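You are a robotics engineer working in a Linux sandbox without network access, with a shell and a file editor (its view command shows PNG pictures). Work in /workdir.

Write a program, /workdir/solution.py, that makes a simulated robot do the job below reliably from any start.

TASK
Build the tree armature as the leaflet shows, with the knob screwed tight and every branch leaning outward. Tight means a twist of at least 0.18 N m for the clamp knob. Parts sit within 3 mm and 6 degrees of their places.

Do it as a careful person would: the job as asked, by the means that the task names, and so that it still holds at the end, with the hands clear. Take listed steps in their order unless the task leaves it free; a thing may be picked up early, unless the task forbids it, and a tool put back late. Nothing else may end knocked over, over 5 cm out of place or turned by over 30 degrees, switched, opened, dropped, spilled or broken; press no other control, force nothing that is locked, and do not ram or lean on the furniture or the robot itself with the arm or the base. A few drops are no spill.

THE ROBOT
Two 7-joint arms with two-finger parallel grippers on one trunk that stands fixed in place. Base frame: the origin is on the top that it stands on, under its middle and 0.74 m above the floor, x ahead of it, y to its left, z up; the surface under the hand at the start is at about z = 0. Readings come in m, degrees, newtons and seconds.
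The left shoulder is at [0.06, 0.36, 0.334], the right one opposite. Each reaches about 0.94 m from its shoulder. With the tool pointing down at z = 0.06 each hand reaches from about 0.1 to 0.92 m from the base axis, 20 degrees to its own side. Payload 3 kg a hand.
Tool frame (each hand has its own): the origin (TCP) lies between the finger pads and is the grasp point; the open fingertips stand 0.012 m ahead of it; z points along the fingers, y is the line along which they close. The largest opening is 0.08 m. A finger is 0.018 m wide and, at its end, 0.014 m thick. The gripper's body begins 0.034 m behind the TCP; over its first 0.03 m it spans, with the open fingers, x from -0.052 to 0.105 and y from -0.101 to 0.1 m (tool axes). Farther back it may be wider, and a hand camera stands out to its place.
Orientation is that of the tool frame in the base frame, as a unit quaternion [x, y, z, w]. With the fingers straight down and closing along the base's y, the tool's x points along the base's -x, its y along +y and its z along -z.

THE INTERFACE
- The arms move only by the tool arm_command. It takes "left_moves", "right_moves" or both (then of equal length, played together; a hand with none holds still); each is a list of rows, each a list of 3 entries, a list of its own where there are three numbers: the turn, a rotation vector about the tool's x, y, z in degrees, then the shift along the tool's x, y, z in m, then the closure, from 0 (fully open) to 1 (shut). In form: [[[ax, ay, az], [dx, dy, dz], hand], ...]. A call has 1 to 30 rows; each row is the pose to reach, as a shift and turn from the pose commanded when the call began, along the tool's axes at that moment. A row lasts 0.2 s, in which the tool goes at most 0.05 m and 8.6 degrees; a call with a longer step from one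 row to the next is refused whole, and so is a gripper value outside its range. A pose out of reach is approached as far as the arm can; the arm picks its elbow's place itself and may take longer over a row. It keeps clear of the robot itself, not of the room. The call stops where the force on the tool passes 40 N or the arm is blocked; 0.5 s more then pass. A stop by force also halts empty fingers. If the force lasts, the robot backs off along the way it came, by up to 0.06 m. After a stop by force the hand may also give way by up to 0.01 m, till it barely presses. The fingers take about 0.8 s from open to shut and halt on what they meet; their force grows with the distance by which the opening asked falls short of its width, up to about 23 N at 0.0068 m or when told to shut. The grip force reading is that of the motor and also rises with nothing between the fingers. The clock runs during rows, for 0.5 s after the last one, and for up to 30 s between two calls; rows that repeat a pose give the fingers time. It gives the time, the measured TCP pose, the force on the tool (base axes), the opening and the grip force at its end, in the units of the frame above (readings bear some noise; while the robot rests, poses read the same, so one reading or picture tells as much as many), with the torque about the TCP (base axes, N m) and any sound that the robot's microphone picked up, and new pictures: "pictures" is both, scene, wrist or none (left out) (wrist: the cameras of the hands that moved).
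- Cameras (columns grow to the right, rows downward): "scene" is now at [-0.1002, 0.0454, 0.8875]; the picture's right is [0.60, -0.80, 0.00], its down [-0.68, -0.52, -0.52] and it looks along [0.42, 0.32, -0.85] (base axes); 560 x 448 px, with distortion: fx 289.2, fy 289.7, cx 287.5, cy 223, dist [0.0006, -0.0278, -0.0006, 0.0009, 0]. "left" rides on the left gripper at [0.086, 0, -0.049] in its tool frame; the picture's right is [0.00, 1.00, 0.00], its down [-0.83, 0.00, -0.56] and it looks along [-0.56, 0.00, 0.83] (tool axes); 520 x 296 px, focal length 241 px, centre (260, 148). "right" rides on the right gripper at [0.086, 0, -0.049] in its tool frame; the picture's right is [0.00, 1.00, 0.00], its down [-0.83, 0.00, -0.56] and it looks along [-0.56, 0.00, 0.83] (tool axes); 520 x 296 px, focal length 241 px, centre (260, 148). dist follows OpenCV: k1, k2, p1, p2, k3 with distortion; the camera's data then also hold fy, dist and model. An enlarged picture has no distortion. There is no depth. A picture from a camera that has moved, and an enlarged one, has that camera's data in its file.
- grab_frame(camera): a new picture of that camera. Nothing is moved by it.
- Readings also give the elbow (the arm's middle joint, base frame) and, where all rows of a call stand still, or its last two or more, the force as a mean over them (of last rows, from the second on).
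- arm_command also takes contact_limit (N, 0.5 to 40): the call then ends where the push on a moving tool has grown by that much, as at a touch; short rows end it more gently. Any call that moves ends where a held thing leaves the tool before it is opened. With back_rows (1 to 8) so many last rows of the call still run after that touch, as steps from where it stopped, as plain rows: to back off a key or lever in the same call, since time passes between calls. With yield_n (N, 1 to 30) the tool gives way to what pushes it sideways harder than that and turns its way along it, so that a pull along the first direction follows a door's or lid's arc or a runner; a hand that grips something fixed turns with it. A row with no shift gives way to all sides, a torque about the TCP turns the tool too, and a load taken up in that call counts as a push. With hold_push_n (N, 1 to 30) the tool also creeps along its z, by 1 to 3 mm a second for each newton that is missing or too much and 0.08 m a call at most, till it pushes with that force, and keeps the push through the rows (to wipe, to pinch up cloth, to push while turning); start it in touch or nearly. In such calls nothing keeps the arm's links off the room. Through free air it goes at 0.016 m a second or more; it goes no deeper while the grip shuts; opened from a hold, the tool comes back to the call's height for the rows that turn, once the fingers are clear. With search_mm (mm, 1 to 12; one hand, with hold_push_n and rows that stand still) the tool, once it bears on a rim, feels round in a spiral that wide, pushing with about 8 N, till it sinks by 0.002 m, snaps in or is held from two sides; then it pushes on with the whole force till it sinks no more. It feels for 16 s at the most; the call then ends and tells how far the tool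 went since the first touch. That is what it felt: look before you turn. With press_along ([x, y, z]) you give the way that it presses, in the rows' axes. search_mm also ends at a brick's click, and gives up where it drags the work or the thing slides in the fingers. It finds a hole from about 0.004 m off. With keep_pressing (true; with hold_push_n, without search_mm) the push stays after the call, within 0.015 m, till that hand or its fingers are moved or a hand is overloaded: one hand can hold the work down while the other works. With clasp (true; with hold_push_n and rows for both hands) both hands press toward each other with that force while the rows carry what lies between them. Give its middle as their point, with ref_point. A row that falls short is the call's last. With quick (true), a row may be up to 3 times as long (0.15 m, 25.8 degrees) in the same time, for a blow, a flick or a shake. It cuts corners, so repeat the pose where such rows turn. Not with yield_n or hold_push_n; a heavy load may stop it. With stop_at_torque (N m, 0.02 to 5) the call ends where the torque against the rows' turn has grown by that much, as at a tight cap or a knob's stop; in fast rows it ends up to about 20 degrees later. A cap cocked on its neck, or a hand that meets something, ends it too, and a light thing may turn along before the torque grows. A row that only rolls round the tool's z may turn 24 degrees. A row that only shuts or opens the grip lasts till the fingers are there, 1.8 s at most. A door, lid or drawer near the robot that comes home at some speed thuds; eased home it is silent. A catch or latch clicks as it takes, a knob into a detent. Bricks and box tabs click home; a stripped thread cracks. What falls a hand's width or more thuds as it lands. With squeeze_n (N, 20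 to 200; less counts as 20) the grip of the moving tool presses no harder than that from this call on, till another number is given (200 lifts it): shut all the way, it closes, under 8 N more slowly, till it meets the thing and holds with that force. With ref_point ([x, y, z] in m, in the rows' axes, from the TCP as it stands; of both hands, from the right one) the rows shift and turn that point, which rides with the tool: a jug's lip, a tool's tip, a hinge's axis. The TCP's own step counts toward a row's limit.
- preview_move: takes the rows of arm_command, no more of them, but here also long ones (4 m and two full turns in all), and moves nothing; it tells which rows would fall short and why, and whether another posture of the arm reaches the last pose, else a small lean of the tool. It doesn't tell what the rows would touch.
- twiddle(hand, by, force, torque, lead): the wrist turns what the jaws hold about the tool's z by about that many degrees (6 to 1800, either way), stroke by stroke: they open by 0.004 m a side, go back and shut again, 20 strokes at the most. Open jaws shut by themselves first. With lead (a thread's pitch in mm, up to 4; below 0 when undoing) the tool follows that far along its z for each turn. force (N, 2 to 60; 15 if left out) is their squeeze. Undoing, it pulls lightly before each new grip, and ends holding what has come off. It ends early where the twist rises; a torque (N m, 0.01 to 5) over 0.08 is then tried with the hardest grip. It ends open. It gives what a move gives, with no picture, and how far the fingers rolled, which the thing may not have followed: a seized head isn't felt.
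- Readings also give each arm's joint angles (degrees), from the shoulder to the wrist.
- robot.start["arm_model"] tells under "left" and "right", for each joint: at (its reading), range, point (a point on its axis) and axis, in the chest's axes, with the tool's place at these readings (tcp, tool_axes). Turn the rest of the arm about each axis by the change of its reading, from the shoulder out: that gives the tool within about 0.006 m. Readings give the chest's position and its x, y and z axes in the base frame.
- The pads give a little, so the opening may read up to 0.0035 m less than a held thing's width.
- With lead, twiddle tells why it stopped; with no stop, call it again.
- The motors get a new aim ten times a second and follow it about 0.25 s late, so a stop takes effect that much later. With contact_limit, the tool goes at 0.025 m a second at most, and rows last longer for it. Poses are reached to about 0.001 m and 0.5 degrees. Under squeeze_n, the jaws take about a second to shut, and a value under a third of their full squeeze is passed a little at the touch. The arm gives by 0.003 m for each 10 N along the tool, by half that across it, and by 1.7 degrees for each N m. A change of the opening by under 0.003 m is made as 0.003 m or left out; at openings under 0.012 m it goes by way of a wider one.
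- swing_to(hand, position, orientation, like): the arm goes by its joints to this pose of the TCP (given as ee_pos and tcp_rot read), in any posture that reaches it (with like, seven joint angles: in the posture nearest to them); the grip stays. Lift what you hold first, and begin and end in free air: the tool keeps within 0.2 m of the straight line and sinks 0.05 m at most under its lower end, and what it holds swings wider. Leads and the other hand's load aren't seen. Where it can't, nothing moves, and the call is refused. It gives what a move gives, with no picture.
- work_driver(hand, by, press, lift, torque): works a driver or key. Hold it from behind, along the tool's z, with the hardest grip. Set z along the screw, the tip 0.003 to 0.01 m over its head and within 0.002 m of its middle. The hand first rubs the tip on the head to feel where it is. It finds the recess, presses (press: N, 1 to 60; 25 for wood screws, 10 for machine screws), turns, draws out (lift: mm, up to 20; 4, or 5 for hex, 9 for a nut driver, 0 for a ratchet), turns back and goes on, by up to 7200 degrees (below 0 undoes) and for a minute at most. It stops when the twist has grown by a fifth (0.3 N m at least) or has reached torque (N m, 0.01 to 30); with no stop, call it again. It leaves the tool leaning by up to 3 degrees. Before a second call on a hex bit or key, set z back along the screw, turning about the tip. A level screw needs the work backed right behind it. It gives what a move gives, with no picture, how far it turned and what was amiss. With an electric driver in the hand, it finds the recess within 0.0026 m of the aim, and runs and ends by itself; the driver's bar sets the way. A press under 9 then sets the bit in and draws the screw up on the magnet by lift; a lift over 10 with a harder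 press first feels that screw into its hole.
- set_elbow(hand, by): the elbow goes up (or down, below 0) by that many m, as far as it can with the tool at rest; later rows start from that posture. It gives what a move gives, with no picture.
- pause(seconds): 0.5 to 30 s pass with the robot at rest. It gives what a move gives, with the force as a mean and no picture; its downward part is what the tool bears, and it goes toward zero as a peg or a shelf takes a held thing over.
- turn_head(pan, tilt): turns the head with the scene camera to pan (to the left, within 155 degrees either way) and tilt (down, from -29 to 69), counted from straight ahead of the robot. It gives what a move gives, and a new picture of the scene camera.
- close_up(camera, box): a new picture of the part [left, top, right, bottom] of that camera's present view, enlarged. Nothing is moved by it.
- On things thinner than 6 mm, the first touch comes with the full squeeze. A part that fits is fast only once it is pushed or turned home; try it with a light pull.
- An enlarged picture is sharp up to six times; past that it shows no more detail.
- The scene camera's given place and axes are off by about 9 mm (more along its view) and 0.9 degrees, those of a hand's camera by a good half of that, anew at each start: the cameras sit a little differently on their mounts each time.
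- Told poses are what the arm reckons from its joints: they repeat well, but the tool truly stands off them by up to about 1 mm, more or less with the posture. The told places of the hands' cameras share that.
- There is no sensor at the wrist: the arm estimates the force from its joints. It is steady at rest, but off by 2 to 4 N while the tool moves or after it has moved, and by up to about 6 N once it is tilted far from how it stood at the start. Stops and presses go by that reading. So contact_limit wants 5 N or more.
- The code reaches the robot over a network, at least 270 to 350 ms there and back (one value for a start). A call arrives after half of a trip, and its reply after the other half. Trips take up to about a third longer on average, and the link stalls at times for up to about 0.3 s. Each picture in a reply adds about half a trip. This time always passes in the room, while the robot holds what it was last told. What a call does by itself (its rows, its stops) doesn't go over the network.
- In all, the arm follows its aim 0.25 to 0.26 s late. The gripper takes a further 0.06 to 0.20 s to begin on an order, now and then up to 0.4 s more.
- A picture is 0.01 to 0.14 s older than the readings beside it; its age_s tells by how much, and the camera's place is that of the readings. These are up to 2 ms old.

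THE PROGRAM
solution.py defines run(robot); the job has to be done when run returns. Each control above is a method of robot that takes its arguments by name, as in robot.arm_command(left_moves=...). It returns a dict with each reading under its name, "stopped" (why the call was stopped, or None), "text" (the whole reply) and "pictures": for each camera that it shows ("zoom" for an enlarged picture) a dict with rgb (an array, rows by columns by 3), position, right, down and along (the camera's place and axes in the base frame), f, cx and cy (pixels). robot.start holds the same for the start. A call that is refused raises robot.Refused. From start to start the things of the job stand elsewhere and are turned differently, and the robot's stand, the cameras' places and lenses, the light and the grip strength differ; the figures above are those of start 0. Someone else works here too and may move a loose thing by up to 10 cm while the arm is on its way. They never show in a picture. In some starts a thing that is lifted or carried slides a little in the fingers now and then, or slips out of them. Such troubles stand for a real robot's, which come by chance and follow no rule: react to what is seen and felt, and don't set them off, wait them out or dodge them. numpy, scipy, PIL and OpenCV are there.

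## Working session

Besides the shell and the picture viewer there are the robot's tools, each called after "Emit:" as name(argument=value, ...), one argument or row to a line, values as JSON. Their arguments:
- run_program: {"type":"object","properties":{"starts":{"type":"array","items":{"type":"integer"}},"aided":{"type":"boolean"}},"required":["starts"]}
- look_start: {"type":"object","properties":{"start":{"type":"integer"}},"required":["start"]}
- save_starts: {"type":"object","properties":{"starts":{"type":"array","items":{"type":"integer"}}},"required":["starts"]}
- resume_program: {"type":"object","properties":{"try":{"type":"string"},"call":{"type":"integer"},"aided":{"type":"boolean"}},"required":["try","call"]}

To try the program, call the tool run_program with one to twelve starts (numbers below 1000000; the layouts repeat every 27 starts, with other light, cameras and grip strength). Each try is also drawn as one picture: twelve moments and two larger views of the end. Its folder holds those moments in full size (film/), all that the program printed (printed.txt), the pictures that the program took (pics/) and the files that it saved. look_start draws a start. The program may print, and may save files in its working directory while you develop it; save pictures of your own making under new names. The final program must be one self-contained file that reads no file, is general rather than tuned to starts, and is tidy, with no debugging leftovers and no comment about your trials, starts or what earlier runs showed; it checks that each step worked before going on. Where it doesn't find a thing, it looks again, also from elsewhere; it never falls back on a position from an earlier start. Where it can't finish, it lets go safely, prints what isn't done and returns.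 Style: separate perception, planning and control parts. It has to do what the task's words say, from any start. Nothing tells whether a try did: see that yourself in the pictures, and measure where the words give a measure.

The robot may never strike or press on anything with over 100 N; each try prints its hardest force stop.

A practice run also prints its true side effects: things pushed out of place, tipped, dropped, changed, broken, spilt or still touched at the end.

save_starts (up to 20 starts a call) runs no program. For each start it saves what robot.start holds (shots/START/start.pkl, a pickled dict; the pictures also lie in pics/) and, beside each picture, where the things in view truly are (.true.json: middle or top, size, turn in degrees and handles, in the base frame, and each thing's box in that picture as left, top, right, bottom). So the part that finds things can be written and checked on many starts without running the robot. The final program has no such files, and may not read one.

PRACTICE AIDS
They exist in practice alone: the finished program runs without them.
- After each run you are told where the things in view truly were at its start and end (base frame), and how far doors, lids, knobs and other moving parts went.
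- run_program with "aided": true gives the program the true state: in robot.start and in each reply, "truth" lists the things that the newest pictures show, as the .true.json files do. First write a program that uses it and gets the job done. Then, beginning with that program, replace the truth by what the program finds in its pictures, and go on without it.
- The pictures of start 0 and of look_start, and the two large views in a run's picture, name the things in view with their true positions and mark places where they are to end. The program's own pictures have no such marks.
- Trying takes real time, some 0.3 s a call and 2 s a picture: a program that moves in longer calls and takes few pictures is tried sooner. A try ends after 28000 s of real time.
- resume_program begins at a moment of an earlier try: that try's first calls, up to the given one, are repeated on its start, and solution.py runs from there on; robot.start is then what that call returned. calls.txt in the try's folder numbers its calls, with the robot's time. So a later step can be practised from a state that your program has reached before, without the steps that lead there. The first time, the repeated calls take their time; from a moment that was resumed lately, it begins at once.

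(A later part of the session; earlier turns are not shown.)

```bash
cd /workdir; cat src/c_perception.py
```

```text
# ---------------------------------------------------------------- perception

ON_TABLE = np.array([1, 1, 0, 0, 0, 1.0])
STANDING_SLACK = np.array([3, 3, 1, 0.1, 0.1, 3])
FALLEN_SLACK = np.array([8, 8, 12, 16, 16, 10.0])
SEATED_SLACK = np.array([0.7, 0.7, 0.8, 1.5, 1.5, 2.5])
POST_SLACK = np.array([0.4, 0.4, 0.4, 1.2, 1.2, 1.2])
HELD_SLACK = np.array([0.5, 0.8, 3, 0.7, 0.8, 2])
SURE = 0.55
EDGE_NORMALS = circle(2, 16)[:8].astype(np.float32)
MAP_CELL = 3
MAP_X, MAP_Y = np.meshgrid(np.arange(0, 750, MAP_CELL), np.arange(-300, 870, MAP_CELL))


def edge_maps(image):
    """Edge strength from 0 to 1, in one map for each of eight directions of the normal."""
    dx, dy = (cv2.Sobel(image, cv2.CV_32F, i, 1 - i, scale=1 / 8) for i in (1, 0))
    xx, xy, yy = (cv2.GaussianBlur(p.sum(2), (0, 0), 1) for p in (dx * dx, dx * dy, dy * dy))
    angles = np.arange(8, dtype=np.float32)[:, None, None] * np.pi / 4
    across = np.sqrt(np.maximum((xx - yy) * np.cos(angles) + 2 * xy * np.sin(angles), 0))
    return across / (across + 0.04 + 0.3 * np.sqrt(xx + yy))


def shifted(picture, offset):
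    return cv2.warpAffine(picture, np.c_[np.eye(2), offset], picture.shape[1::-1])


def thin_edge_maps(image, grain):
    """Like edge_maps, but only one pixel wide, and with faint edges counting almost in full."""
    gradient = np.stack([cv2.Sobel(image, cv2.CV_32F, i, 1 - i, scale=1 / 8) for i in (1, 0)], -1)
    maps = []
    for normal in EDGE_NORMALS:
        along = normal[::-1] * np.float32((-1, 1))
        slope = sum(shifted(gradient @ normal, step * along) for step in (-1.5, 0, 1.5)) / 3
        slope = np.linalg.norm(slope, axis=2)
        height = np.maximum(slope - grain - 0.7 * np.linalg.norm(gradient @ along, axis=2), 0)
        crest = slope >= np.maximum(shifted(slope, normal), shifted(slope, -normal))
        maps.append(crest * height / (height + 0.03))
    return np.array(maps, np.float32)


def edge_channel(normals):
    return np.round(np.arctan2(normals[..., 1], normals[..., 0]) / np.pi * 8).astype(int) % 8


class Camera:
    """A hand's camera: its pose on the tool, its lens, and the table's colour as it sees it."""

    def __init__(self, picture, tool):
        axes = Rotation.from_matrix(np.c_[picture['right'], picture['down'], picture['along']]).as_matrix()
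        self.mount = inverse(tool) @ frame(1000 * np.array(picture['position']), axes)
        self.f, self.centre = picture['f'], np.array([picture['cx'], picture['cy']])
        self.size = np.array(picture['rgb'].shape[1::-1])
        self.white = None

    def box(self, tool, points):
        """The part of the picture to enlarge so that it shows the points, or all of it."""
        middle, half = self.size / 2, self.size / 2
        if points is not None:
            local = apply(inverse(tool @ self.mount), points)
            pixels = np.clip(local[:, :2] / np.maximum(local[:, 2:], 1) * self.f + self.centre, 0, self.size)
            half = half * np.clip(((np.ptp(pixels, axis=0) + 30) / self.size).max(), 0.3, 1)
            middle = np.clip((pixels.min(0) + pixels.max(0)) / 2, half, self.size - half)
        return [int(round(value)) for value in (*(middle - half), *(middle + half))]


class View:
    """One picture, with the pose of the tool that carried the camera."""

    def __init__(self, picture, camera, tool, opening):
        self.camera, self.tool = camera, tool
        self.f, self.centre = picture['f'], np.array([picture['cx'], picture['cy']]) - 0.5
        self.image = cv2.GaussianBlur(np.log(picture['rgb'].astype(np.float32) + 10), (0, 0), 0.8)
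        self.size = np.array(self.image.shape[1::-1])
        self.fingers = Thing('fingers', Kind(make_fingers(opening)), None, tool)
        self.grain = np.median(np.linalg.norm(np.diff(self.image, axis=1), axis=2))
        self.edges = edge_maps(self.image)

    @property
    def pose(self):
        return self.tool @ self.camera.mount

    def thin_edges(self):
        return thin_edge_maps(self.image, self.grain)

    def project(self, points):
        local = apply(inverse(self.pose), points)
        return local[..., :2] / np.maximum(local[..., 2:], 1) * self.f + self.centre

    def covers(self, pixels, border=3):
        return ((pixels > border) & (pixels < self.size - 1 - border)).all(-1)

    def scale(self, point):
        """Pixels per mm at a point."""
        return self.f / max(apply(inverse(self.pose), point)[2], 30)

    def colour(self, name):
        """Where the picture shows a colour, judged against the table."""
        red, green, blue = np.moveaxis(self.image - self.camera.white, 2, 0)
        warm, yellow = red - green, green - blue
        if name == 'dark':
            around = cv2.morphologyEx(green, cv2.MORPH_CLOSE, np.ones((51, 51)))
            return (green < around - 0.5) & (green < -0.55) & (np.abs(warm) < 0.12) & (yellow < 0.1)
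        return {'green': warm < -0.15,
                'grey': (np.abs(warm) < 0.1) & (np.abs(yellow) < 0.12),
                'yellow': (yellow > 0.42) & (warm > 0),
                'brown': (warm > 0.13) & (yellow > 0.13) & (yellow < 2.2 * warm),
                'wood': (warm > 0.02) & (yellow > 0.09) & (yellow > 1.55 * warm) & (yellow < 0.5)}[name]

    def clear(self, things=(), height=0):
        """Where neither the fingers nor these things hide what lies at a height."""
        mask = np.ones(self.size[::-1], np.uint8)
        for thing in [self.fingers, *things]:
            for solid in thing.shape.solids:
                corners = apply(thing.pose, solid)
                if corners[:, 2].max() > height - 3:
                    pixels = self.project(np.maximum(corners, (-np.inf, -np.inf, height)))
                    hull = cv2.convexHull(np.clip(pixels, -3000, 3000).round().astype(np.int32))
                    cv2.fillConvexPoly(mask, hull, 0)
                    cv2.polylines(mask, [hull], True, 0, 24 if thing is self.fingers else 3)
        return mask

    def sample(self, picture, points):
        """A picture's values at a grid of points in the room."""
        return cv2.remap(picture.astype(np.float32), self.project(points).astype(np.float32), None, cv2.INTER_LINEAR)

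    def weight(self, points, things):
        """How well the view shows a level grid of points: the steeper the better."""
        steep = unit(self.pose[:3, 3] - points)[..., 2] ** 3
        return steep * self.sample(self.clear(things, points[0, 0, 2]), points)


def table_colour(views):
    return np.median(np.vstack([view.image[view.clear() > 0] for view in views]), axis=0)


def visible_samples(view, shape, pose, others):
    """The shape's edge samples that the view shows: their points and directions."""
    eye = view.pose[:3, 3]
    points, directions, _, _, probes = np.moveaxis(shape.samples, 1, 0)
    seen = shape.shown_to(apply(inverse(pose), eye)) & view.covers(view.project(apply(pose, points)))
    sight = apply(pose, shape.middle) - eye
    for thing in [view.fingers, *others]:
        nearest = eye + sight * np.clip((thing.middle - eye) @ sight / (sight @ sight), 0, 1)
        if np.linalg.norm(thing.middle - nearest) < thing.shape.radius + shape.radius:
            back = inverse(thing.pose)
            seen[seen] = ~thing.shape.hides(apply(back @ pose, probes[seen]), apply(back, eye))
    return points[seen], directions[seen]


def linearise(view, pose, samples, pivot):
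    """Pixels and edge normals of samples, and how the pixels move with a nudge of the pivot."""
    points, directions = apply(pose, samples[0]), samples[1] @ pose[:3, :3].T
    pixels = view.project(points)
    normals = unit(view.project(points + 0.1 * directions) - pixels)[:, ::-1] * (1, -1)
    axes, arms = pivot[:3, :3].T, points - pivot[:3, 3]
    moves = [*axes, *(np.radians(np.cross(axis, arms)) for axis in axes)]
    return pixels, normals, np.stack([(view.project(points + 0.01 * m) - pixels) / 0.01 for m in moves], -1)


def nearest_edges(view, pixels, normals, spread, length):
    """Offset (pixels) and strength of the likeliest edge of that length along each normal."""
    offsets = np.arange(-np.ceil(2.5 * spread) - 2, np.ceil(2.5 * spread) + 2.1, 0.5)
    profile = 0
    for side in np.linspace(-length / 2, length / 2, 5):
        at = (pixels + side * normals[:, ::-1] * (1, -1))[:, None] + offsets[:, None] * normals[:, None]
        profile = profile + cv2.remap(view.image, at.astype(np.float32), None, cv2.INTER_CUBIC,
                                      borderMode=cv2.BORDER_REPLICATE) / 5
    slope, offsets = np.linalg.norm(profile[:, 2:] - profile[:, :-2], axis=2), offsets[2:-2]
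    before, here, after = slope[:, :-2], slope[:, 1:-1], slope[:, 2:]
    height = np.maximum(here - view.grain, 0)
    strength = ((here >= before) & (here > after)) * height / (height + 0.04)
    best = np.arange(len(pixels)), (strength * np.exp(-0.5 * (offsets / spread) ** 2)).argmax(1)
    fine = 0.25 * (before - after)[best] / np.minimum((before - 2 * here + after)[best], -1e-9)
    return offsets[best[1]] + np.clip(fine, -0.3, 0.3), strength[best]


def edge_equations(view, pose, samples, pivot, spread):
    """Weighted linear equations for the nudge that lays the samples on the picture's edges."""
    pixels, normals, motion = linearise(view, pose, samples, pivot)
    scale = view.scale(apply(pose, samples[0].mean(0)))
    spread *= max(1, 0.25 * scale)
    offsets, strength = nearest_edges(view, pixels, normals, spread, max(4, 1.8 * scale))
    weight = strength / (1 + (offsets / spread) ** 2) / np.hypot(spread, 0.2 * scale)
    support = np.clip(4 * strength - 0.4, 0, 1) * (np.abs(offsets) < 0.8 + 0.15 * scale)
    return np.einsum('ni,nij->nj', normals, motion) * weight[:, None], offsets * weight, support


def coarse_search(view, pose, samples, pivot, slack):
    """The nudge, within the slack, that lays the most samples on edges of their direction."""
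    every = 1 + len(samples[0]) // 160
    pixels, normals, motion = linearise(view, pose, (samples[0][::every], samples[1][::every]), pivot)
    _, sizes, ways = np.linalg.svd((motion * slack).reshape(-1, 6) / np.sqrt(len(pixels)), full_matrices=False)
    cell = max(1.5, np.prod(5 * np.maximum(sizes[:3], 1)) ** (1 / 3) / 19)
    ticks = [np.arange(-int(2.5 * s / cell), int(2.5 * s / cell) + 1) * cell / max(s, 1e-6) for s in sizes[:3]]
    grid = np.stack(np.meshgrid(*ticks), -1).reshape(-1, 3)
    grid = grid[(grid ** 2).sum(1) < 7.5]
    steps = grid @ ways[:3] * slack
    moved = (pixels + (steps @ motion.reshape(-1, 6).T).reshape(len(steps), -1, 2)).round().astype(int)
    moved = np.clip(moved, 0, view.size - 1)
    maps = view.edges
    if cell > 2:
        maps = np.array([cv2.GaussianBlur(m, (0, 0), 0.4 * cell) for m in maps])
    scores = maps[edge_channel(normals), moved[..., 1], moved[..., 0]].mean(1) * (1 - 0.015 * (grid ** 2).sum(1))
    return steps[scores.argmax()], cell


class Match:
    """A fitted pose, the share of its edge samples that the picture bears out, and their number."""

    def __init__(self, pose, support=0.0, count=0):
        self.pose, self.support, self.count = pose, support, count


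def fit(views, shape, guess, slack, others=(), pivot=None):
    """Fits a shape to pictures. The slack is the guess's likely error in the pivot's axes."""
    pivot = frame(guess[:3, 3]) if pivot is None else pivot
    slack = np.maximum(slack, 1e-3)
    local, total = inverse(pivot) @ guess, np.zeros(6)
    for spread in (None, 2.0, 1.5, 1.2, 1.0, 1.0):
        moved = pivot @ nudge(total)
        if spread in (None, 2.0, 1.2):
            shown = {view: visible_samples(view, shape, moved @ local, others) for view in views}
            shown = {view: samples for view, samples in shown.items() if len(samples[0]) >= 12}
            if not shown:
                return Match(guess)
        if spread is None:
            best = max(shown, key=lambda view: len(shown[view][0]))
            total, cell = coarse_search(best, guess, shown[best], pivot, slack)
            continue
        equations = [edge_equations(view, moved @ local, samples, frame(moved[:3, 3], pivot[:3, :3]),
                                    max(spread, 0.6 * cell)) for view, samples in shown.items()]
        rows, offsets, support = map(np.concatenate, zip(*equations))
        cell /= 2
        total = total + np.linalg.solve(rows.T @ rows + np.diag(slack ** -2), rows.T @ offsets - total / slack ** 2)
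    return Match(pivot @ nudge(total) @ local, support.mean(), len(offsets))


def edge_scores(view, maps, shape, poses):
    """For each of many poses of a shape, the mean of the edge maps along its edges that face the camera."""
    chosen = np.random.default_rng(0).permutation(np.flatnonzero(np.isinf(shape.ranges)))[:120]
    points, directions, *normals, _ = np.moveaxis(shape.samples[chosen], 1, 0)
    local = inverse(view.pose) @ poses
    turns = local[:, :3, :3].transpose(0, 2, 1)
    points, directions = points @ turns + local[:, None, :3, 3], directions @ turns
    one, other = (np.einsum('psi,psi->ps', points, normal @ turns) < 0 for normal in normals)
    shown = np.where(shape.smooth[chosen], one != other, one | other)
    rays = points[..., :2] / np.maximum(points[..., 2:], 1)
    pixels = np.clip((rays * view.f + view.centre).round(), 0, view.size - 1).astype(int)
    channels = (edge_channel(directions[..., :2] - rays * directions[..., 2:]) + 4) % 8
    return (maps[channels, pixels[..., 1], pixels[..., 0]] * shown).sum(1) / (shown.sum(1) + 1)


def explore(views, shape, guess, others):
    """Searches all round a rough guess for the pose, however it leans, that lies best on the views' edges."""
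    random, middle = np.random.default_rng(0), apply(guess, shape.middle)
    masks = [view.clear(others, apply(guess, shape.corners)[:, 2].max() + 10) for view in views]
    steps = np.zeros((1, 6))
    for blur, reaches in ((2.5, (1, 0.6)), (1.8, (0.45, 0.3)), (1.2, (0.2, 0.14)), (0.7, (0.1, 0.06))):
        maps = []
        for view, mask in zip(views, masks):
            spread = max(0.7, blur * view.scale(middle))
            blurred = np.sqrt([spread * cv2.GaussianBlur(m, (0, 0), spread) for m in view.thin_edges])
            maps.append(np.where(mask, blurred, blurred.mean()))
        for reach in reaches:
            parent, one, other = steps[random.integers(len(steps), size=(3, 600))]
            children = parent + 0.4 * (one - other) + reach * FALLEN_SLACK * random.normal(size=parent.shape)
            steps = np.vstack([steps, children])
            poses = frame(middle) @ nudge(steps) @ frame(-middle) @ guess
            scores = sum(edge_scores(view, edges, shape, poses) for view, edges in zip(views, maps))
            steps = steps[np.argsort(-scores)[:40]]
    return poses[scores.argmax()]


def free_fits(views, kind, guess, others):
    """Fits of a part that may lie in any way: near a guess, all round it, and flat on the table."""
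    def merit(view):
        return len(visible_samples(view, shape, guess, others)[0]) * view.scale(apply(guess, shape.middle))

    def polish(pose, slack):
        return fit(views, shape, pose, slack, others, frame(apply(pose, shape.middle)))

    shape = kind.shape
    views = sorted(views, key=merit)[-4:]
    matches = [polish(pose, FALLEN_SLACK / 6) for pose in (guess, explore(views, shape, guess, others))]
    flat = kind.settled(matches[-1].pose, 12)
    return matches + ([] if flat is None else [polish(flat, ON_TABLE)])


def adjust(sightings, things):
    """Refines the cameras' mounts and the poses of things on the table, all together.

    A sighting is a view, a thing and its match in that view.
    """
    cameras = list(dict.fromkeys(view.camera for view, _, _ in sightings))
    unknowns = cameras + list(dict.fromkeys(thing for _, thing, _ in sightings))
    slack = np.concatenate([(5, 5, 5, 0.6, 0.6, 0.6) if u in cameras else 20 * ON_TABLE + 0.01 for u in unknowns])
    total = np.zeros(len(slack))
    seen = [inverse(view.pose) @ match.pose for view, _, match in sightings]
    samples = [visible_samples(view, thing.shape, match.pose, [t for t in things if t is not thing])
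               for view, thing, match in sightings]
    for spread in (None, None, 2.0, 1.5, 1.2, 1.0, 1.0):
        normal, right = np.diag(slack ** -2), -total / slack ** 2
        for (view, thing, _), local, points in zip(sightings, seen, samples):
            if spread is None:
                pixels, normals, motion = linearise(view, thing.pose, points, thing.pose)
                offsets = ((view.project(apply(view.pose @ local, points[0])) - pixels) * normals).sum(1) / 3
                rows = np.einsum('ni,nij->nj', normals, motion) / 3
            else:
                rows, offsets, _ = edge_equations(view, thing.pose, points, thing.pose, spread)
            between = inverse(thing.pose) @ view.pose
            carry = np.array([difference(np.eye(4), between @ nudge(-0.01 * e) @ inverse(between))
                              for e in np.eye(6)]).T / 0.01
            rows = np.hstack([rows @ carry, rows])
            at = np.concatenate([6 * unknowns.index(u) + np.arange(6) for u in (view.camera, thing)])
            normal[np.ix_(at, at)] += rows.T @ rows
            right[at] += rows.T @ offsets
        step = np.linalg.solve(normal, right)
        total += step
        for unknown, change in zip(unknowns, step.reshape(-1, 6)):
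            if unknown in cameras:
                unknown.mount = unknown.mount @ nudge(change)
            else:
                unknown.pose = unknown.pose @ nudge(change)


def top_view(views, colour, height, others):
    """A map of the table: which share of the views show the colour at that height."""
    points = np.dstack([MAP_X, MAP_Y, np.full(MAP_X.shape, height)])
    weights = np.array([view.weight(points, others) for view in views])
    return (weights * [view.sample(view.colour(colour), points) for view in views]).sum(0) / (weights.sum(0) + 0.02)


def peaks(found, count, least, apart):
    """The best of rows (score, x, y, yaw) that lie apart, as scores and poses."""
    poses = []
    while len(poses) < count and len(found) and found[:, 0].max() > least:
        score, x, y, yaw = found[found[:, 0].argmax()]
        poses.append((score, shift(x, y) @ turn(Z, yaw)))
        found = found[np.hypot(found[:, 1] - x, found[:, 2] - y) > apart]
    return poses


def spot(views, kind, others, count):
    """The likeliest poses of a kind of thing on the table, by its coloured pattern."""
    points = np.vstack([kind.inside, kind.outside])
    weights = np.r_[[1 / len(kind.inside)] * len(kind.inside), [-1 / len(kind.outside)] * len(kind.outside)]
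    heights, layer = np.unique(points[:, 2].round(), return_inverse=True)
    maps = np.array([top_view(views, kind.colour, height, others) for height in heights])
    size = np.linalg.norm(points[:, :2], axis=1).max()
    stride = 1 + int(size / 70)
    cells = stride * np.argwhere(maps[layer[0], ::stride, ::stride] > 0.3)
    found = []
    for yaw in np.arange(0, max(kind.symmetry, 1), min(15, 500 / size)):
        offsets = np.round(apply(turn(Z, yaw), points)[:, 1::-1] / MAP_CELL).astype(int)
        at = np.clip((cells - offsets[0])[:, None] + offsets, 0, np.array(MAP_X.shape) - 1)
        scores = maps[layer, at[..., 0], at[..., 1]] @ weights
        found.append(np.c_[scores, (cells - offsets[0])[:, ::-1] * MAP_CELL + (MAP_X[0, 0], MAP_Y[0, 0]),
                           np.full(len(cells), yaw)])
    return peaks(np.vstack(found), count, 0.25, 0.7 * size)


def outline_maps(views, height, others):
    """Maps of the edges on the table at a height, twice as fine as the colour maps."""
    xs, ys = (cv2.resize(grid.astype(np.float32), None, fx=2, fy=2) for grid in (MAP_X, MAP_Y))
    points = np.dstack([xs, ys, np.full(xs.shape, height)])
    weights = [cv2.erode(view.weight(points, others), np.ones((3, 3))) for view in views]
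    maps = sum(edge_maps(view.sample(view.image, points)) * weight for view, weight in zip(views, weights))
    return np.array([cv2.GaussianBlur(m, (0, 0), 0.8) for m in maps / (sum(weights) + 0.05)], np.float32)


def spot_outline(views, shape, rest, near, others):
    """The likeliest poses of a shape that lies in a given way, by its edges from above."""
    rest = shift(*-apply(rest, shape.middle)[:2]) @ rest
    samples = shape.samples[shape.shown_to(apply(inverse(rest), 2000 * Z))]
    samples = samples[::1 + len(samples) // 80]
    margin = int(2 * shape.radius / MAP_CELL) + 2
    maps = outline_maps(views, np.median(apply(rest, samples[:, 0])[:, 2]), others)
    maps, (rows, columns) = np.pad(maps, [(0, 0), (margin, margin), (margin, margin)]), MAP_X.shape
    yaws, scores = np.arange(0, 360, 5), []
    for yaw in yaws:
        pose = turn(Z, yaw) @ rest
        cells = np.round(2 * apply(pose, samples[:, 0])[:, :2] / MAP_CELL + 0.5).astype(int) + margin
        channels = edge_channel(np.cross(samples[:, 1] @ pose[:3, :3].T, Z))
        scores.append(sum(maps[channel, row::2, column::2][:rows, :columns]
                          for channel, (column, row) in zip(channels, cells)) / len(samples))
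    worth = np.max(scores, 0) / (1 + np.hypot(MAP_X - near[0], MAP_Y - near[1]) / 1000)
    found = np.dstack([worth, MAP_X, MAP_Y, yaws[np.argmax(scores, 0)]]).reshape(-1, 4)
    return [(score, pose @ rest) for score, pose in peaks(found, 2, 0.1, 12)]


def bar_maps(view, width, others):
    """Where the picture shows two edges side by side, a width apart on the table: a map for each direction."""
    pixels = np.dstack(np.meshgrid(*map(np.arange, view.size)))
    dip = -((pixels - view.centre) @ view.pose[2, :2] + view.f * view.pose[2, 2])
    half = width / 2 * np.maximum(dip, 1)[..., None] / (view.pose[2, 3] - 25)
    maps = []
    for normal, edges in zip(EDGE_NORMALS, view.thin_edges):
        edges = cv2.GaussianBlur(cv2.dilate(edges, np.ones((3, 3))), (0, 0), 1)
        sides = [cv2.remap(edges, np.float32(pixels + way * half), None, cv2.INTER_LINEAR) for way in (normal, -normal)]
        maps.append(np.sqrt(sides[0] * sides[1]))
    return np.where(view.clear([thing for thing in others if thing.kind not in (BOARD, HOLDER)], 15), maps, 0.2)


def bar_scores(bars, points, directions=None):
    """How plainly the views' bar maps show a bar through each point, in a given direction or in any."""
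    total = 0
    for view, maps in bars.items():
        pixels = view.project(points)
        column, row = np.moveaxis(np.clip(pixels.round(), 0, view.size - 1).astype(int), -1, 0)
        if directions is None:
            total = total + maps.max(0)[row, column]
        else:
            total = total + maps[(edge_channel(view.project(points + directions) - pixels) + 4) % 8, row, column]
    return total


def nearness(points, near):
    return 1 / (1 + np.linalg.norm((points - near)[..., :2], axis=-1) / 600)


def pointing(directions):
    """Poses whose z axes have these directions."""
    x = unit(np.cross(directions, (0.01, 0.02, 1)))
    return frame(0 * directions, np.stack([x, np.cross(directions, x), directions], -1))


def spot_rod(views, kind, near, others):
    """The likeliest poses of a rod, however it leans: from points on bars, by way of their directions."""
    bars = {view: bar_maps(view, 1.15 * kind.grips[0].width, others) for view in views}
    points = np.mgrid[-200:201:4, -200:201:4, 5:120:4].reshape(3, -1).T + near * (1, 1, 0)
    points = points[np.argsort(-bar_scores(bars, points) * nearness(points, near))[:2500]]
    ways = np.vstack([level(circle(2 * np.sqrt(1 - z * z), int(24 - 18 * z)), z) for z in np.linspace(0, 0.98, 6)])
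    lines = points[:, None, None] + ways[:, None] * np.linspace(-14, 14, 5)[:, None]
    scores = bar_scores(bars, lines, ways[:, None]).sum(2)
    chosen = scattered(scores.max(1) * nearness(points, near), points, 60, 7)
    anchors = frame(points[chosen]) @ pointing(ways[scores.argmax(1)[chosen]])
    spine = kind.inside
    tangents = unit(np.gradient(spine, axis=0))
    turns = np.array([turn(X, flip) @ turn(Z, roll) for flip in (0, 180) for roll in range(0, 360, 15)])
    poses = (anchors[:, None, None] @ turns[:, None] @ inverse(frame(spine) @ pointing(tangents))).reshape(-1, 4, 4)
    turns = poses[:, :3, :3].transpose(0, 2, 1)
    spines = spine @ turns + poses[:, None, :3, 3]
    scores = (bar_scores(bars, spines, tangents @ turns) * nearness(spines, near)).mean(1)
    scores[spines[..., 2].min(1) < -2] = 0
    return list(poses[scattered(scores, spines[:, ::4].reshape(len(poses), -1), 5, 30)])


def scattered(scores, places, count, apart):
    """The indices of the best scores whose places lie apart."""
    chosen, left = [], np.argsort(-scores)
    while len(chosen) < count and len(left):
        chosen.append(left[0])
        left = left[np.linalg.norm(places[left] - places[left[0]], axis=1) > apart]
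    return chosen
```

```bash
cd /workdir; cat src/c2_scene.py src/d1_kinematics.py; cat dev/logwrap.py; cat dev/mk.sh; cat dev/tr.sh; ls
```

```text
def best_fit(view, kind, guess, slack, others, pivot=None):
    """Fits a loose thing; where its outline hides its turn, every turn is tried."""
    pivot = frame(apply(guess, kind.shape.middle)) if pivot is None else pivot
    if (kind not in RINGS and kind is not SPACER) or lean(guess) > 45:
        return fit([view], kind.shape, guess, slack, others, pivot)
    slack = np.r_[slack[:5], 6]
    matches = [fit([view], kind.shape, guess @ turn(Z, angle), slack, others, pivot) for angle in range(0, 90, 15)]
    return max(matches, key=lambda match: match.support)


def sightings_of(views, thing, slack, others, most):
    """Fits a thing in the views that show it best, and gives the sightings and their support."""
    def merit(view):
        shown = len(visible_samples(view, thing.shape, thing.pose, others)[0])
        return shown * view.scale(thing.middle) * unit(view.pose[:3, 3] - thing.middle)[2]

    merits = np.array([merit(view) for view in views])
    chosen = [views[i] for i in np.argsort(-merits)[:most] if merits[i] > 0.2 * merits.max()]
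    sightings = [(view, thing, best_fit(view, thing.kind, thing.pose, slack, others)) for view in chosen]
    sightings.sort(key=lambda sighting: -sighting[2].support)
    support = np.mean([match.support for _, _, match in sightings[:2]] or 0)
    return [s for s in sightings if s[2].support > 0.4 and distance(s[2].pose, sightings[0][2].pose) < 25], support


class Scene:
    """The things of the job, and where they are believed to be. What is `put_off` is not looked for."""

    def __init__(self):
        self.board, self.holder = Thing('board', BOARD), Thing('holder', HOLDER)
        self.leaflet, self.spacer, self.knob = Thing('leaflet', LEAFLET), Thing('spacer', SPACER), Thing('knob', KNOB)
        self.rings = [Thing(f'{size} ring', kind) for size, kind in zip(('large', 'medium', 'small'), RINGS)]
        self.lower_hub, self.upper_hub = Thing('four-way hub', FOUR_WAY_HUB), Thing('two-way hub', TWO_WAY_HUB)
        self.post = Thing('post', POST, self.holder, shift(116.3, -8.5, 5))
        slots = [shift(38 * i - 120, -9, 5) @ turn(Z, 90) @ turn(Y, 3) for i in range(6)]
        self.long_branches = [Thing('long branch', LONG_BRANCH, self.holder, slot) for slot in slots[:4]]
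        self.short_branches = [Thing('short branch', SHORT_BRANCH, self.holder, slot) for slot in slots[4:]]
        self.small_parts = [*self.rings, self.lower_hub, self.upper_hub, self.spacer, self.knob]
        self.branches = self.long_branches + self.short_branches
        self.things = [self.board, self.leaflet, self.holder, *self.small_parts, self.post, *self.branches]
        self.put_off = []

    def known(self, *without):
        return [thing for thing in self.things if thing.pose is not None and thing not in without]

    def missing(self):
        return [thing for thing in self.things if thing.local is None and thing not in self.put_off]

    def group(self, base):
        """A thing with all that it carries: the members, and their joint shape."""
        members, shape = [thing for thing in self.things if thing.rides_on(base)], Shape()
        for member in members:
            shape.join(member.shape, inverse(base.pose) @ member.pose)
        return members, shape

    def identify(self, views, thing, least, error=3, most=4):
        """Finds a missing thing on the table, apart from the known ones. Gives its sightings, if any."""
        best, best_worth, others = [], 0, self.known(thing)
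        free = [(score, pose) for score, pose in spot(views, thing.kind, others, 12)
                if all(other.gap([pose[:3, 3] + 8 * Z])[0] > 6 for other in others)]
        for score, pose in free[:4]:
            if score + 1 > best_worth:
                thing.pose = pose
                sightings, support = sightings_of(views, thing, error * ON_TABLE, self.known(thing), most)
                if support > least and score + support > best_worth:
                    best, best_worth = sightings, score + support
        thing.pose = best[0][2].pose if best else None
        if best and any(other.carrier is thing for other in self.things):
            self.orient(views, thing)
            best, _ = sightings_of(views, thing, ON_TABLE, self.known(thing), most)
        return best

    def orient(self, views, base):
        """Tells by what a thing carries which way round it stands."""
        members, shape = self.group(base)
        matches = [fit(views, shape, pose, (6, 2, 0, 0, 0, 1), self.known(*members), pose)
                   for pose in (base.pose @ turn(Z, angle) for angle in range(0, 360, base.kind.symmetry))]
        base.pose = max(matches, key=lambda match: match.support).pose

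    def doubt(self, views, part, pose):
        """What speaks against a fallen part's pose: its colour, its place, or that it was missed there."""
        others, kind = self.known(part), part.kind
        inside, outline = apply(pose, kind.inside), apply(pose, part.shape.samples[:, 0])
        coloured = np.sort([view.sample(view.colour(kind.colour), inside[None]).mean() for view in views])
        sunken = np.min([other.gap(inside) for other in others if other is not self.post], axis=0) < -1
        floating = min(outline[:, 2].min(), *(other.gap(outline).min() for other in others))
        strayed = np.linalg.norm((pose - part.missed_at[0])[:2, 3])
        return (0.4 * max(0.7 - coloured[-2:].mean(), 0) + 0.4 * sunken.mean() + max(strayed - 200, 0) / 2000
                + max(floating - 3, -outline[:, 2].min() - 2, 0) / 40 + 0.04 * (kind.settled(pose) is None)
                + 0.08 * min(sum(distance(pose, missed) < 8 for missed in part.missed_at), 2))

    def weigh(self, views, part, guess):
        """The best pose of a fallen part round a guess, after its worth."""
        rated = [(match.support * (match.count > 0.4 * len(part.shape.samples)) - self.doubt(views, part, match.pose),
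                  match.pose) for match in free_fits(views, part.kind, guess, self.known(part))]
        return max(rated, key=first)

    def recover(self, views, part, least):
        """Finds a part that has fallen or been moved, however and on whatever it lies."""
        others, kind, near = self.known(part), part.kind, part.missed_at[0][:3, 3]
        guesses = part.likely + part.missed_at
        for rest, ground in itertools.product(kind.rests, (0, 22)):
            guesses += [pose for _, pose in spot_outline(views, kind.shape, raised(rest, ground), near, others)]
        if part in self.small_parts:
            guesses += [pose @ turn(Z, angle) for _, pose in spot(views, kind, others, 2) for angle in (0, 45)]
        else:
            guesses += spot_rod(views, kind, near, others)
        rated = sorted((self.weigh(views, part, pose) for pose in guesses), key=first)
        rated += [self.weigh(views, part, pose) for _, pose in rated[-3:]]
        best, pose = max(rated, key=first)
        if best > least:
            part.pose, part.views = pose, list(views)
            part.likely = [pose for worth, pose in sorted(rated, key=first)[-8:] if worth > best - 0.2]

    def reconsider(self, view, part):
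        """Weighs the likely poses of a fallen part again, with one more view."""
        part.views.append(view)
        rivals = [pose for pose in part.likely if np.linalg.norm(apply(pose, part.shape.middle) - part.middle) < 30]
        _, part.pose = max((self.weigh(part.views, part, pose) for pose in [part.pose, *rivals]), key=first)

    def calibrate(self, views):
        """Finds all things in views from all round, and corrects the cameras' mounts by them."""
        for camera in {view.camera for view in views}:
            camera.white = table_colour([view for view in views if view.camera is camera])
        sightings = self.identify(views, self.board, 0.4, error=6, most=8)
        if sightings:
            adjust(sightings, [self.board])
            sightings, _ = sightings_of(views, self.board, 2 * ON_TABLE, [], 8)
        sightings += self.find(views, 0.4)
        sure = [sighting for sighting in sightings if sighting[1] is not self.leaflet]
        if sure:
            adjust(sure, self.known())

    def find(self, views, least):
        """Looks for the missing things, and gives the sightings of those that stand as at first."""
        sightings = []
        for thing in self.missing():
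            if not thing.missed_at or thing in (self.board, self.holder):
                sightings += self.identify(views, thing, least)
            elif len(views) > 2:
                self.recover(views, thing, least)
        return sightings

    def shows(self, view, thing):
        return len(visible_samples(view, thing.shape, thing.pose, self.known(thing))[0]) >= 30

    def refit(self, view, thing, slack, pivot=None, whole=False):
        """Corrects a thing's pose from a view, and tells whether the view bears it out."""
        members, shape = self.group(thing) if whole else ([thing], thing.shape)
        others, best, least = self.known(*members), None, 0
        for widening in (1, 2, 4):
            if thing is thing.root and not whole:
                match = best_fit(view, thing.kind, thing.pose, widening * slack, others, pivot)
            else:
                match = fit([view], shape, thing.pose, widening * slack, others, pivot)
            if match.support > SURE and match.support - 0.08 * widening > least:
                best, least = match.pose, match.support - 0.08 * widening
            if least > 0.65:
                break
        if best is not None:
            thing.pose = best
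        return best is not None

    def verify(self, view, thing):
        """Refits a thing with the freedom that its way of standing leaves it."""
        if thing.carrier is None:
            if thing.views:
                self.reconsider(view, thing)
            settled = thing.kind.settled(thing.pose)
            if settled is None:
                return self.refit(view, thing, SEATED_SLACK)
            thing.pose = settled
            return self.refit(view, thing, STANDING_SLACK, whole=thing is self.holder)
        if thing is self.post:
            return self.refit(view, thing, POST_SLACK, thing.pose @ shift(z=20), whole=True)
        return self.refit(view, thing, SEATED_SLACK)

# ------------------------------------------------------------------ planning

def angle_about(axis, u, v):
    """The angle that turns u towards v about the axis."""
    return np.arctan2(np.cross(u, v) @ axis, (u * v).sum(-1) - (u @ axis) * (v @ axis))


def two_angles(a, b, u, v, branch):
    """Angles about a and b such that turning u about b, then about a, gives v."""
    ab, normal = a @ b, np.cross(a, b)
    middle = (((v @ a) - ab * (u @ b))[:, None] * a + ((u @ b) - ab * (v @ a))[:, None] * b) / (1 - ab ** 2)
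    with np.errstate(invalid='ignore'):
        middle += (branch * np.sqrt((u * u).sum(-1) - (middle * middle).sum(-1)))[:, None] * unit(normal)
    return angle_about(a, middle, v), angle_about(b, u, middle)


def rotate(rotations, vectors):
    return (rotations @ vectors[..., None])[..., 0]


class Kinematics:
    """An arm with a ball shoulder and crossing wrist axes. Joint angles are in degrees."""

    def __init__(self, start, side):
        model = start['arm_model'][side]
        chest = frame(1000 * np.array(start['chest position']), np.array(start['chest axes']).T)
        axes = Rotation.from_matrix(np.array(model['tool_axes']).T).as_matrix()
        self.rest = np.array(model['at'], float)
        self.low, self.high = np.array(model['range'], float).T
        self.points = apply(chest, 1000 * np.array(model['point']))
        self.axes = unit(np.array(model['axis']) @ chest[:3, :3].T)
        self.tool = chest @ frame(1000 * np.array(model['tcp']), axes)
        self.shoulder = self.points[0]

    def forward(self, postures):
        """Joint points (n, 7, 3), joint axes (n, 7, 3) and tool poses (n, 4, 4) of several postures."""
        angles = np.radians(np.atleast_2d(postures) - self.rest)
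        poses = np.tile(np.eye(4), (len(angles), 1, 1))
        joints, axes = [], []
        for axis, point, angle in zip(self.axes, self.points, angles.T):
            joints.append(poses[:, :3, :3] @ point + poses[:, :3, 3])
            axes.append(poses[:, :3, :3] @ axis)
            poses[:, :3, :3] = poses[:, :3, :3] @ spin(axis, angle)
            poses[:, :3, 3] = joints[-1] - poses[:, :3, :3] @ point
        return np.stack(joints, 1), np.stack(axes, 1), poses @ self.tool

    def postures(self, goal):
        """All postures that reach a tool pose, swept over the angle of the last joint."""
        a, (shoulder, _, _, elbow, wrist, _, flange) = self.axes, self.points
        rolls = np.radians(np.arange(self.low[6], self.high[6], 2.0) - self.rest[6])
        q7, wrist_side, shoulder_side = (g.ravel() for g in np.meshgrid(rolls, (1, -1), (1, -1)))
        change = goal @ inverse(self.tool)
        whole = change[:3, :3] @ spin(a[6], -q7)
        reach = apply(change, flange) + whole @ (wrist - flange) - shoulder
        fore, upper = wrist - elbow, shoulder - elbow
        lengths = np.linalg.norm(fore), np.linalg.norm(upper)
        with np.errstate(invalid='ignore'):
            bend = np.arccos((fore @ fore + upper @ upper - (reach * reach).sum(-1)) / (2 * np.prod(lengths)))
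        folded = angle_about(a[3], fore, upper)
        q4 = folded - np.sign(folded) * bend
        back = rotate(whole.transpose(0, 2, 1), -reach)
        q5, q6 = two_angles(a[4], a[5], back, spin(a[3], -q4) @ upper - fore, wrist_side)
        ball = whole @ (spin(a[3], q4) @ spin(a[4], q5) @ spin(a[5], q6)).transpose(0, 2, 1)
        q1, q2 = two_angles(a[0], a[1], np.tile(a[2], (len(q7), 1)), ball @ a[2], shoulder_side)
        last = (spin(a[0], q1) @ spin(a[1], q2)).transpose(0, 2, 1) @ ball
        q3 = angle_about(a[2], a[1], last @ a[1])
        found = np.degrees(np.c_[q1, q2, q3, q4, q5, q6, q7]) + self.rest
        found = (found - self.low) % 360 + self.low
        return found[((found > self.low + 2) & (found < self.high - 2)).all(1)]

    def strain(self, postures):
        """How awkward postures are: near a joint's limit, twisted, or with the arm or the wrist straight."""
        margin = np.minimum(postures - self.low, self.high - postures)
        margin[:, 3] = np.minimum(2 * margin[:, 3], postures[:, 3] - 30)
        twist = (postures[:, 2] / 60) ** 2 + (postures[:, 4] / 70) ** 2 + np.maximum(1 - np.abs(postures[:, 5]) / 20, 0)
        return 2 * np.maximum(24 / np.maximum(margin, 0.5) - 1, 0).sum(1) + twist

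    def roll_axis(self, tool):
        """The axis of the last joint, with the tool in this pose."""
        return (tool @ inverse(self.tool))[:3, :3] @ self.axes[6]


# ---- development wrapper (not part of the final program)
import pickle as _pickle, traceback as _tb, time as _time
np.set_printoptions(precision=1, suppress=True, linewidth=200)
class _Log:
    def __init__(s, robot):
        s._r = robot; s.start = robot.start; s.Refused = robot.Refused; s._f = open('log.pkl', 'wb'); s._t = open('trace.txt', 'w'); s.n = -1; s.clock = 0; s._w('start', {}, robot.start)
    def say(s, *a): print('%d %.0fs' % (s.n, s.clock), *a, file=s._t, flush=True)
    def _w(s, name, kw, r):
        if name != 'fit': s.n += 1
        if isinstance(r, dict):
            s.clock = r.get('clock', s.clock)
            r = dict(r); r['pictures'] = {k: dict(p, rgb=cv2.imencode('.png', p['rgb'], [cv2.IMWRITE_PNG_COMPRESSION, 1])[1]) for k, p in (r.get('pictures') or {}).items()}
        _pickle.dump((name, kw, r), s._f); s._f.flush()
    def __getattr__(s, name):
        def call(**kw):
            try: r = getattr(s._r, name)(**kw)
            except s.Refused as e:
                s._w(name, kw, str(e)); s.say('REFUSED', name, e); raise
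            s._w(name, kw, r)
            if r.get('stopped') and not kw.get('contact_limit'): s.say('STOPPED', name, r['stopped'][:150])
            if name == 'set_elbow': s.say('  elbow', np.array(r[kw['hand'] + '_joint angles']))
            if 'fall short' in r['text']: s.say('  preview', r['text'][:200])
            for line in r['text'].split('\n'):
                if any(w in line for w in ('thud', 'click', 'crack', 'sound', 'leant')): s.say('SOUND', line[:120])
            return r
        return call
def _hook(cls, name, after):
    f = getattr(cls, name)
    def g(*a, **k):
        try: r = f(*a, **k)
        except Trouble as e:
            if not getattr(e, 'told', 0): _L.say('TROUBLE', name, e); e.told = 1
            raise
        after(r, *a, **k); return r
    setattr(cls, name, g)
def _state(h): r = h.link.reading; return 'at %s F %s w %.1f' % (h.pose[:3, 3], np.array(r[h.side + '_contact_force']), h.opening)
def _install():
    fit0 = fit; last = []
    def fit1(*a, **k): m = fit0(*a, **k); last.append(m); return m
    globals()['fit'] = fit1
    refit0 = Scene.refit
    def refit1(s, view, thing, slack, pivot=None, whole=False):
        before = thing.pose; snap = [t.pose for t in s.things]; last.clear()
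        ok = refit0(s, view, thing, slack, pivot, whole); m = max(last, key=lambda m: m.support); p = before if pivot is None else pivot
        _L._w('fit', dict(n=view.n, mount=view.camera.mount, white=view.camera.white, tool=view.tool, opening=view.opening, poses=snap, thing=s.things.index(thing), slack=slack, pivot=pivot, whole=whole,
                          members=[i for i, t in enumerate(s.things) if (t.rides_on(thing) if whole else t is thing)], result=m.pose, support=m.support, held=isinstance(thing.carrier, Hand)), None)
        _L.say('  fit', 'held' if isinstance(thing.carrier, Hand) else '', thing.name, '%.2f/%d' % (m.support, m.count), difference(p, m.pose @ inverse(before) @ p), 'at', m.pose[:3, 3], '' if ok else 'FAILED'); return ok
    Scene.refit = refit1
    def looked(v, h, *a, **k): v.n = _L.n; v.opening = h.opening
    _hook(Hand, 'look', looked)
    _hook(Hand, 'glide', lambda r, h, g, *a, **k: np.abs(difference(h.pose, g)).max() > 0.6 and _L.say('  glide err', difference(g, h.pose)))
    _hook(Hand, 'feel', lambda r, h, g, *a, **k: _L.say('  feel err', difference(g, h.pose), _state(h), (r or '')[:60]))
    _hook(Hand, 'hop', lambda r, h, g, q: np.abs(q - h.link.reading[h.side + '_joint angles']).max() > 12 and _L.say('  swing', q, h.link.reading[h.side + '_joint angles']))
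    _hook(Hand, 'screw', lambda r, h, *a, **k: _L.say('  screw', r, _state(h), h.link.reading['stopped']))
    _hook(Job, 'reach', lambda r, j, p, *a, **k: _L.say('REACH', p.name, r.hand.side, 'tilt %.0f yaw %.0f cost %.1f' % (180 - lean(r.goal), heading(r.goal), r.cost), np.array(r.hand.link.reading[r.hand.side + '_joint angles'])))
    _hook(Hand, 'grasp', lambda r, h, *a: _L.say('  grip', r, _state(h), h.link.reading[h.side + '_gripper_force']))
    _hook(Job, 'insert', lambda r, j, h, st, seat, *a: _L.say('INSERT', st.part.name, r, a, 'tilt %.0f' % (180 - lean(h.pose)), difference(st.pose(seat, st.release), st.part.pose)))
    _hook(Hand, 'order', lambda *a, **k: None)
    _hook(Job, 'take', lambda *a, **k: None)
    _hook(Job, 'search', lambda r, j, *a, **k: None)
    _hook(Job, 'tighten', lambda r, j: _L.say('TIGHT', j.scene.knob.local[:3, 3]))
    _hook(Job, 'make_room', lambda r, j, p, *a: _L.say('MADE ROOM', p.name))
    _hook(Job, 'follow', lambda r, j, ro: r or _L.say('NOWAY', ro.hand.side, ro.cost, ro.goal is not None and ro.goal[:3, 3]))
    _hook(Job, 'mount', lambda r, j, st: _L.say('MOUNTED', st.part.name, 'wall %.0f' % (_time.time() - _T0)))
    _hook(Scene, 'find', lambda r, s, v, *a: v and _L.say('FIND', [(t.name[:9], t.pose[:2, 3].round()) for t in dict.fromkeys(x[1] for x in r) if t.pose is not None], 'missing', [t.name for t in s.missing()]))
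    recover0 = Scene.recover
    def recover1(s, views, part, least):
        snap = [t.pose for t in s.things]; last.clear(); t0 = _time.time(); recover0(s, views, part, least)
        _L._w('fit', dict(n=-1, recover=_L.n, views=[(v.n, v.camera.mount, v.camera.white, v.tool, v.opening) for v in views], poses=snap, thing=s.things.index(part), likely=part.likely, missed=part.missed_at, result=part.pose, least=least), None)
        top = sorted(last, key=lambda m: -m.support)[:4]
        _L.say('RECOVER', part.name, len(views), part.pose is not None and '%s lean %.0f' % (part.middle, lean(part.pose)), ['%.2f/%d %s' % (m.support, m.count, apply(m.pose, part.shape.middle).round()) for m in top], '%.0fs' % (_time.time() - t0))
    Scene.recover = recover1
    def drop(h, when):
        key = (h.load.name, when) if h.load else None
        if key in _DROPS:
            _DROPS.remove(key); _L.say('INJECTED DROP', key, h.load.middle)
            for c in (1 - min(h.opening + 25, 80) / 80, 1): h.link.call('arm_command', **{h.side + '_moves': [[[0, 0, 0], [0, 0, 0], c]] * 3})
            h.play([h.aim])
    swing0, load0 = Job.swing, Job.sight_load
    def swing1(j, ro): r = swing0(j, ro); drop(ro.hand, 'arrive'); return r
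    _hook(Hand, 'raise_elbow', lambda r, h: drop(h, 'high'))
    _hook(Planner, 'can_swing', lambda r, p, h, q: r or _L.say('  no direct swing', h.side, h.posture, q, p.overstep(h, np.linspace(h.posture, q, 10))))
    def load1(j, h): drop(h, 'hover'); return load0(j, h)
    Job.swing, Job.sight_load = swing1, load1
    glide0 = Hand.glide
    def glide1(h, g, *a):
        lifting = h.load is not None and getattr(h, 'fresh', 0); h.fresh = 0
        if lifting and (h.load.name, 'low') in _DROPS: glide0(h, raised(h.aim, 40)); drop(h, 'low')
        r = glide0(h, g, *a)
        if lifting and (h.load.name, 'side') in _DROPS:
            a = _RNG.uniform(0, 6.3); glide0(h, shift(9 * np.cos(a), 9 * np.sin(a), _RNG.uniform(-30, 20)) @ h.aim @ turn(Y, _RNG.uniform(-8, 8))); drop(h, 'side')
        if lifting: drop(h, 'lift')
        return r
    Hand.glide = glide1
    _hook(Hand, 'grasp', lambda r, h, *a: setattr(h, 'fresh', r))
    _hook(Job, 'set_down', lambda r, j, st: _L.say('SET DOWN', st.part.name, st.part.pose is not None and st.part.middle))
    _hook(Scene, 'verify', lambda r, s, v, t: t.views and _L.say('  verified', t.name, r, t.middle, 'lean %.0f' % lean(t.pose)))
_PLANS = {}
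_DROPS = []
_RANDOM = [(['post'], ['side', 'none']), (['long branch'], ['side']), (['short branch'], ['side', 'side', 'high'])]
_run = run
def run(robot):
    global _L, _T0, _RNG
    _T0 = _time.time(); _L = _Log(robot); _install()
    _DROPS.extend(_PLANS.get(int(round(abs(sum(robot.start['right_ee_pos']) + 2 * sum(robot.start['left_ee_pos'])) * 200)), []))
    _RNG = _rng = np.random.default_rng(int(abs(sum(robot.start['right_ee_pos']) + 2 * sum(robot.start['left_ee_pos'])) * 1e4))
    for _names, _whens in _RANDOM: _DROPS.append((str(_rng.choice(_names)), str(_rng.choice(_whens))))
    _L.say('PLAN', _DROPS)
    try: _run(_L)
    except Exception: _L.say(_tb.format_exc()); print(_tb.format_exc()[-100:])
    print('clock %.0f wall %.0f calls %d' % (_L.clock, _time.time() - _T0, _L.n))
#!/bin/bash
cd /workdir
cat src/a_geometry.py src/b_models.py src/c_perception.py src/c2_scene.py src/d1_kinematics.py src/d2_planner.py $(ls src/e_*.py src/f_*.py 2>/dev/null) > tmp/k.py
if [ "$1" = dev ]; then cat tmp/k.py dev/logwrap.py > solution.py; fi
if [ "$1" = final ]; then cp tmp/k.py solution.py; fi
#!/bin/bash
# tr.sh run from to [width]
awk -v a=$2 -v b=$3 '$1>=a && $1<=b' /workdir/runs/$1/trace.txt | grep -v "glide err\|FIND\|  swing\|  elbow" | sed 's/stopped in row \([0-9]*\) ([a-z]* hand): the force on the tool changed.*/touch \1/' | cut -c1-${4:-170}
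dev
pics
runs
shots
solution.py
src
start0
tmp
```

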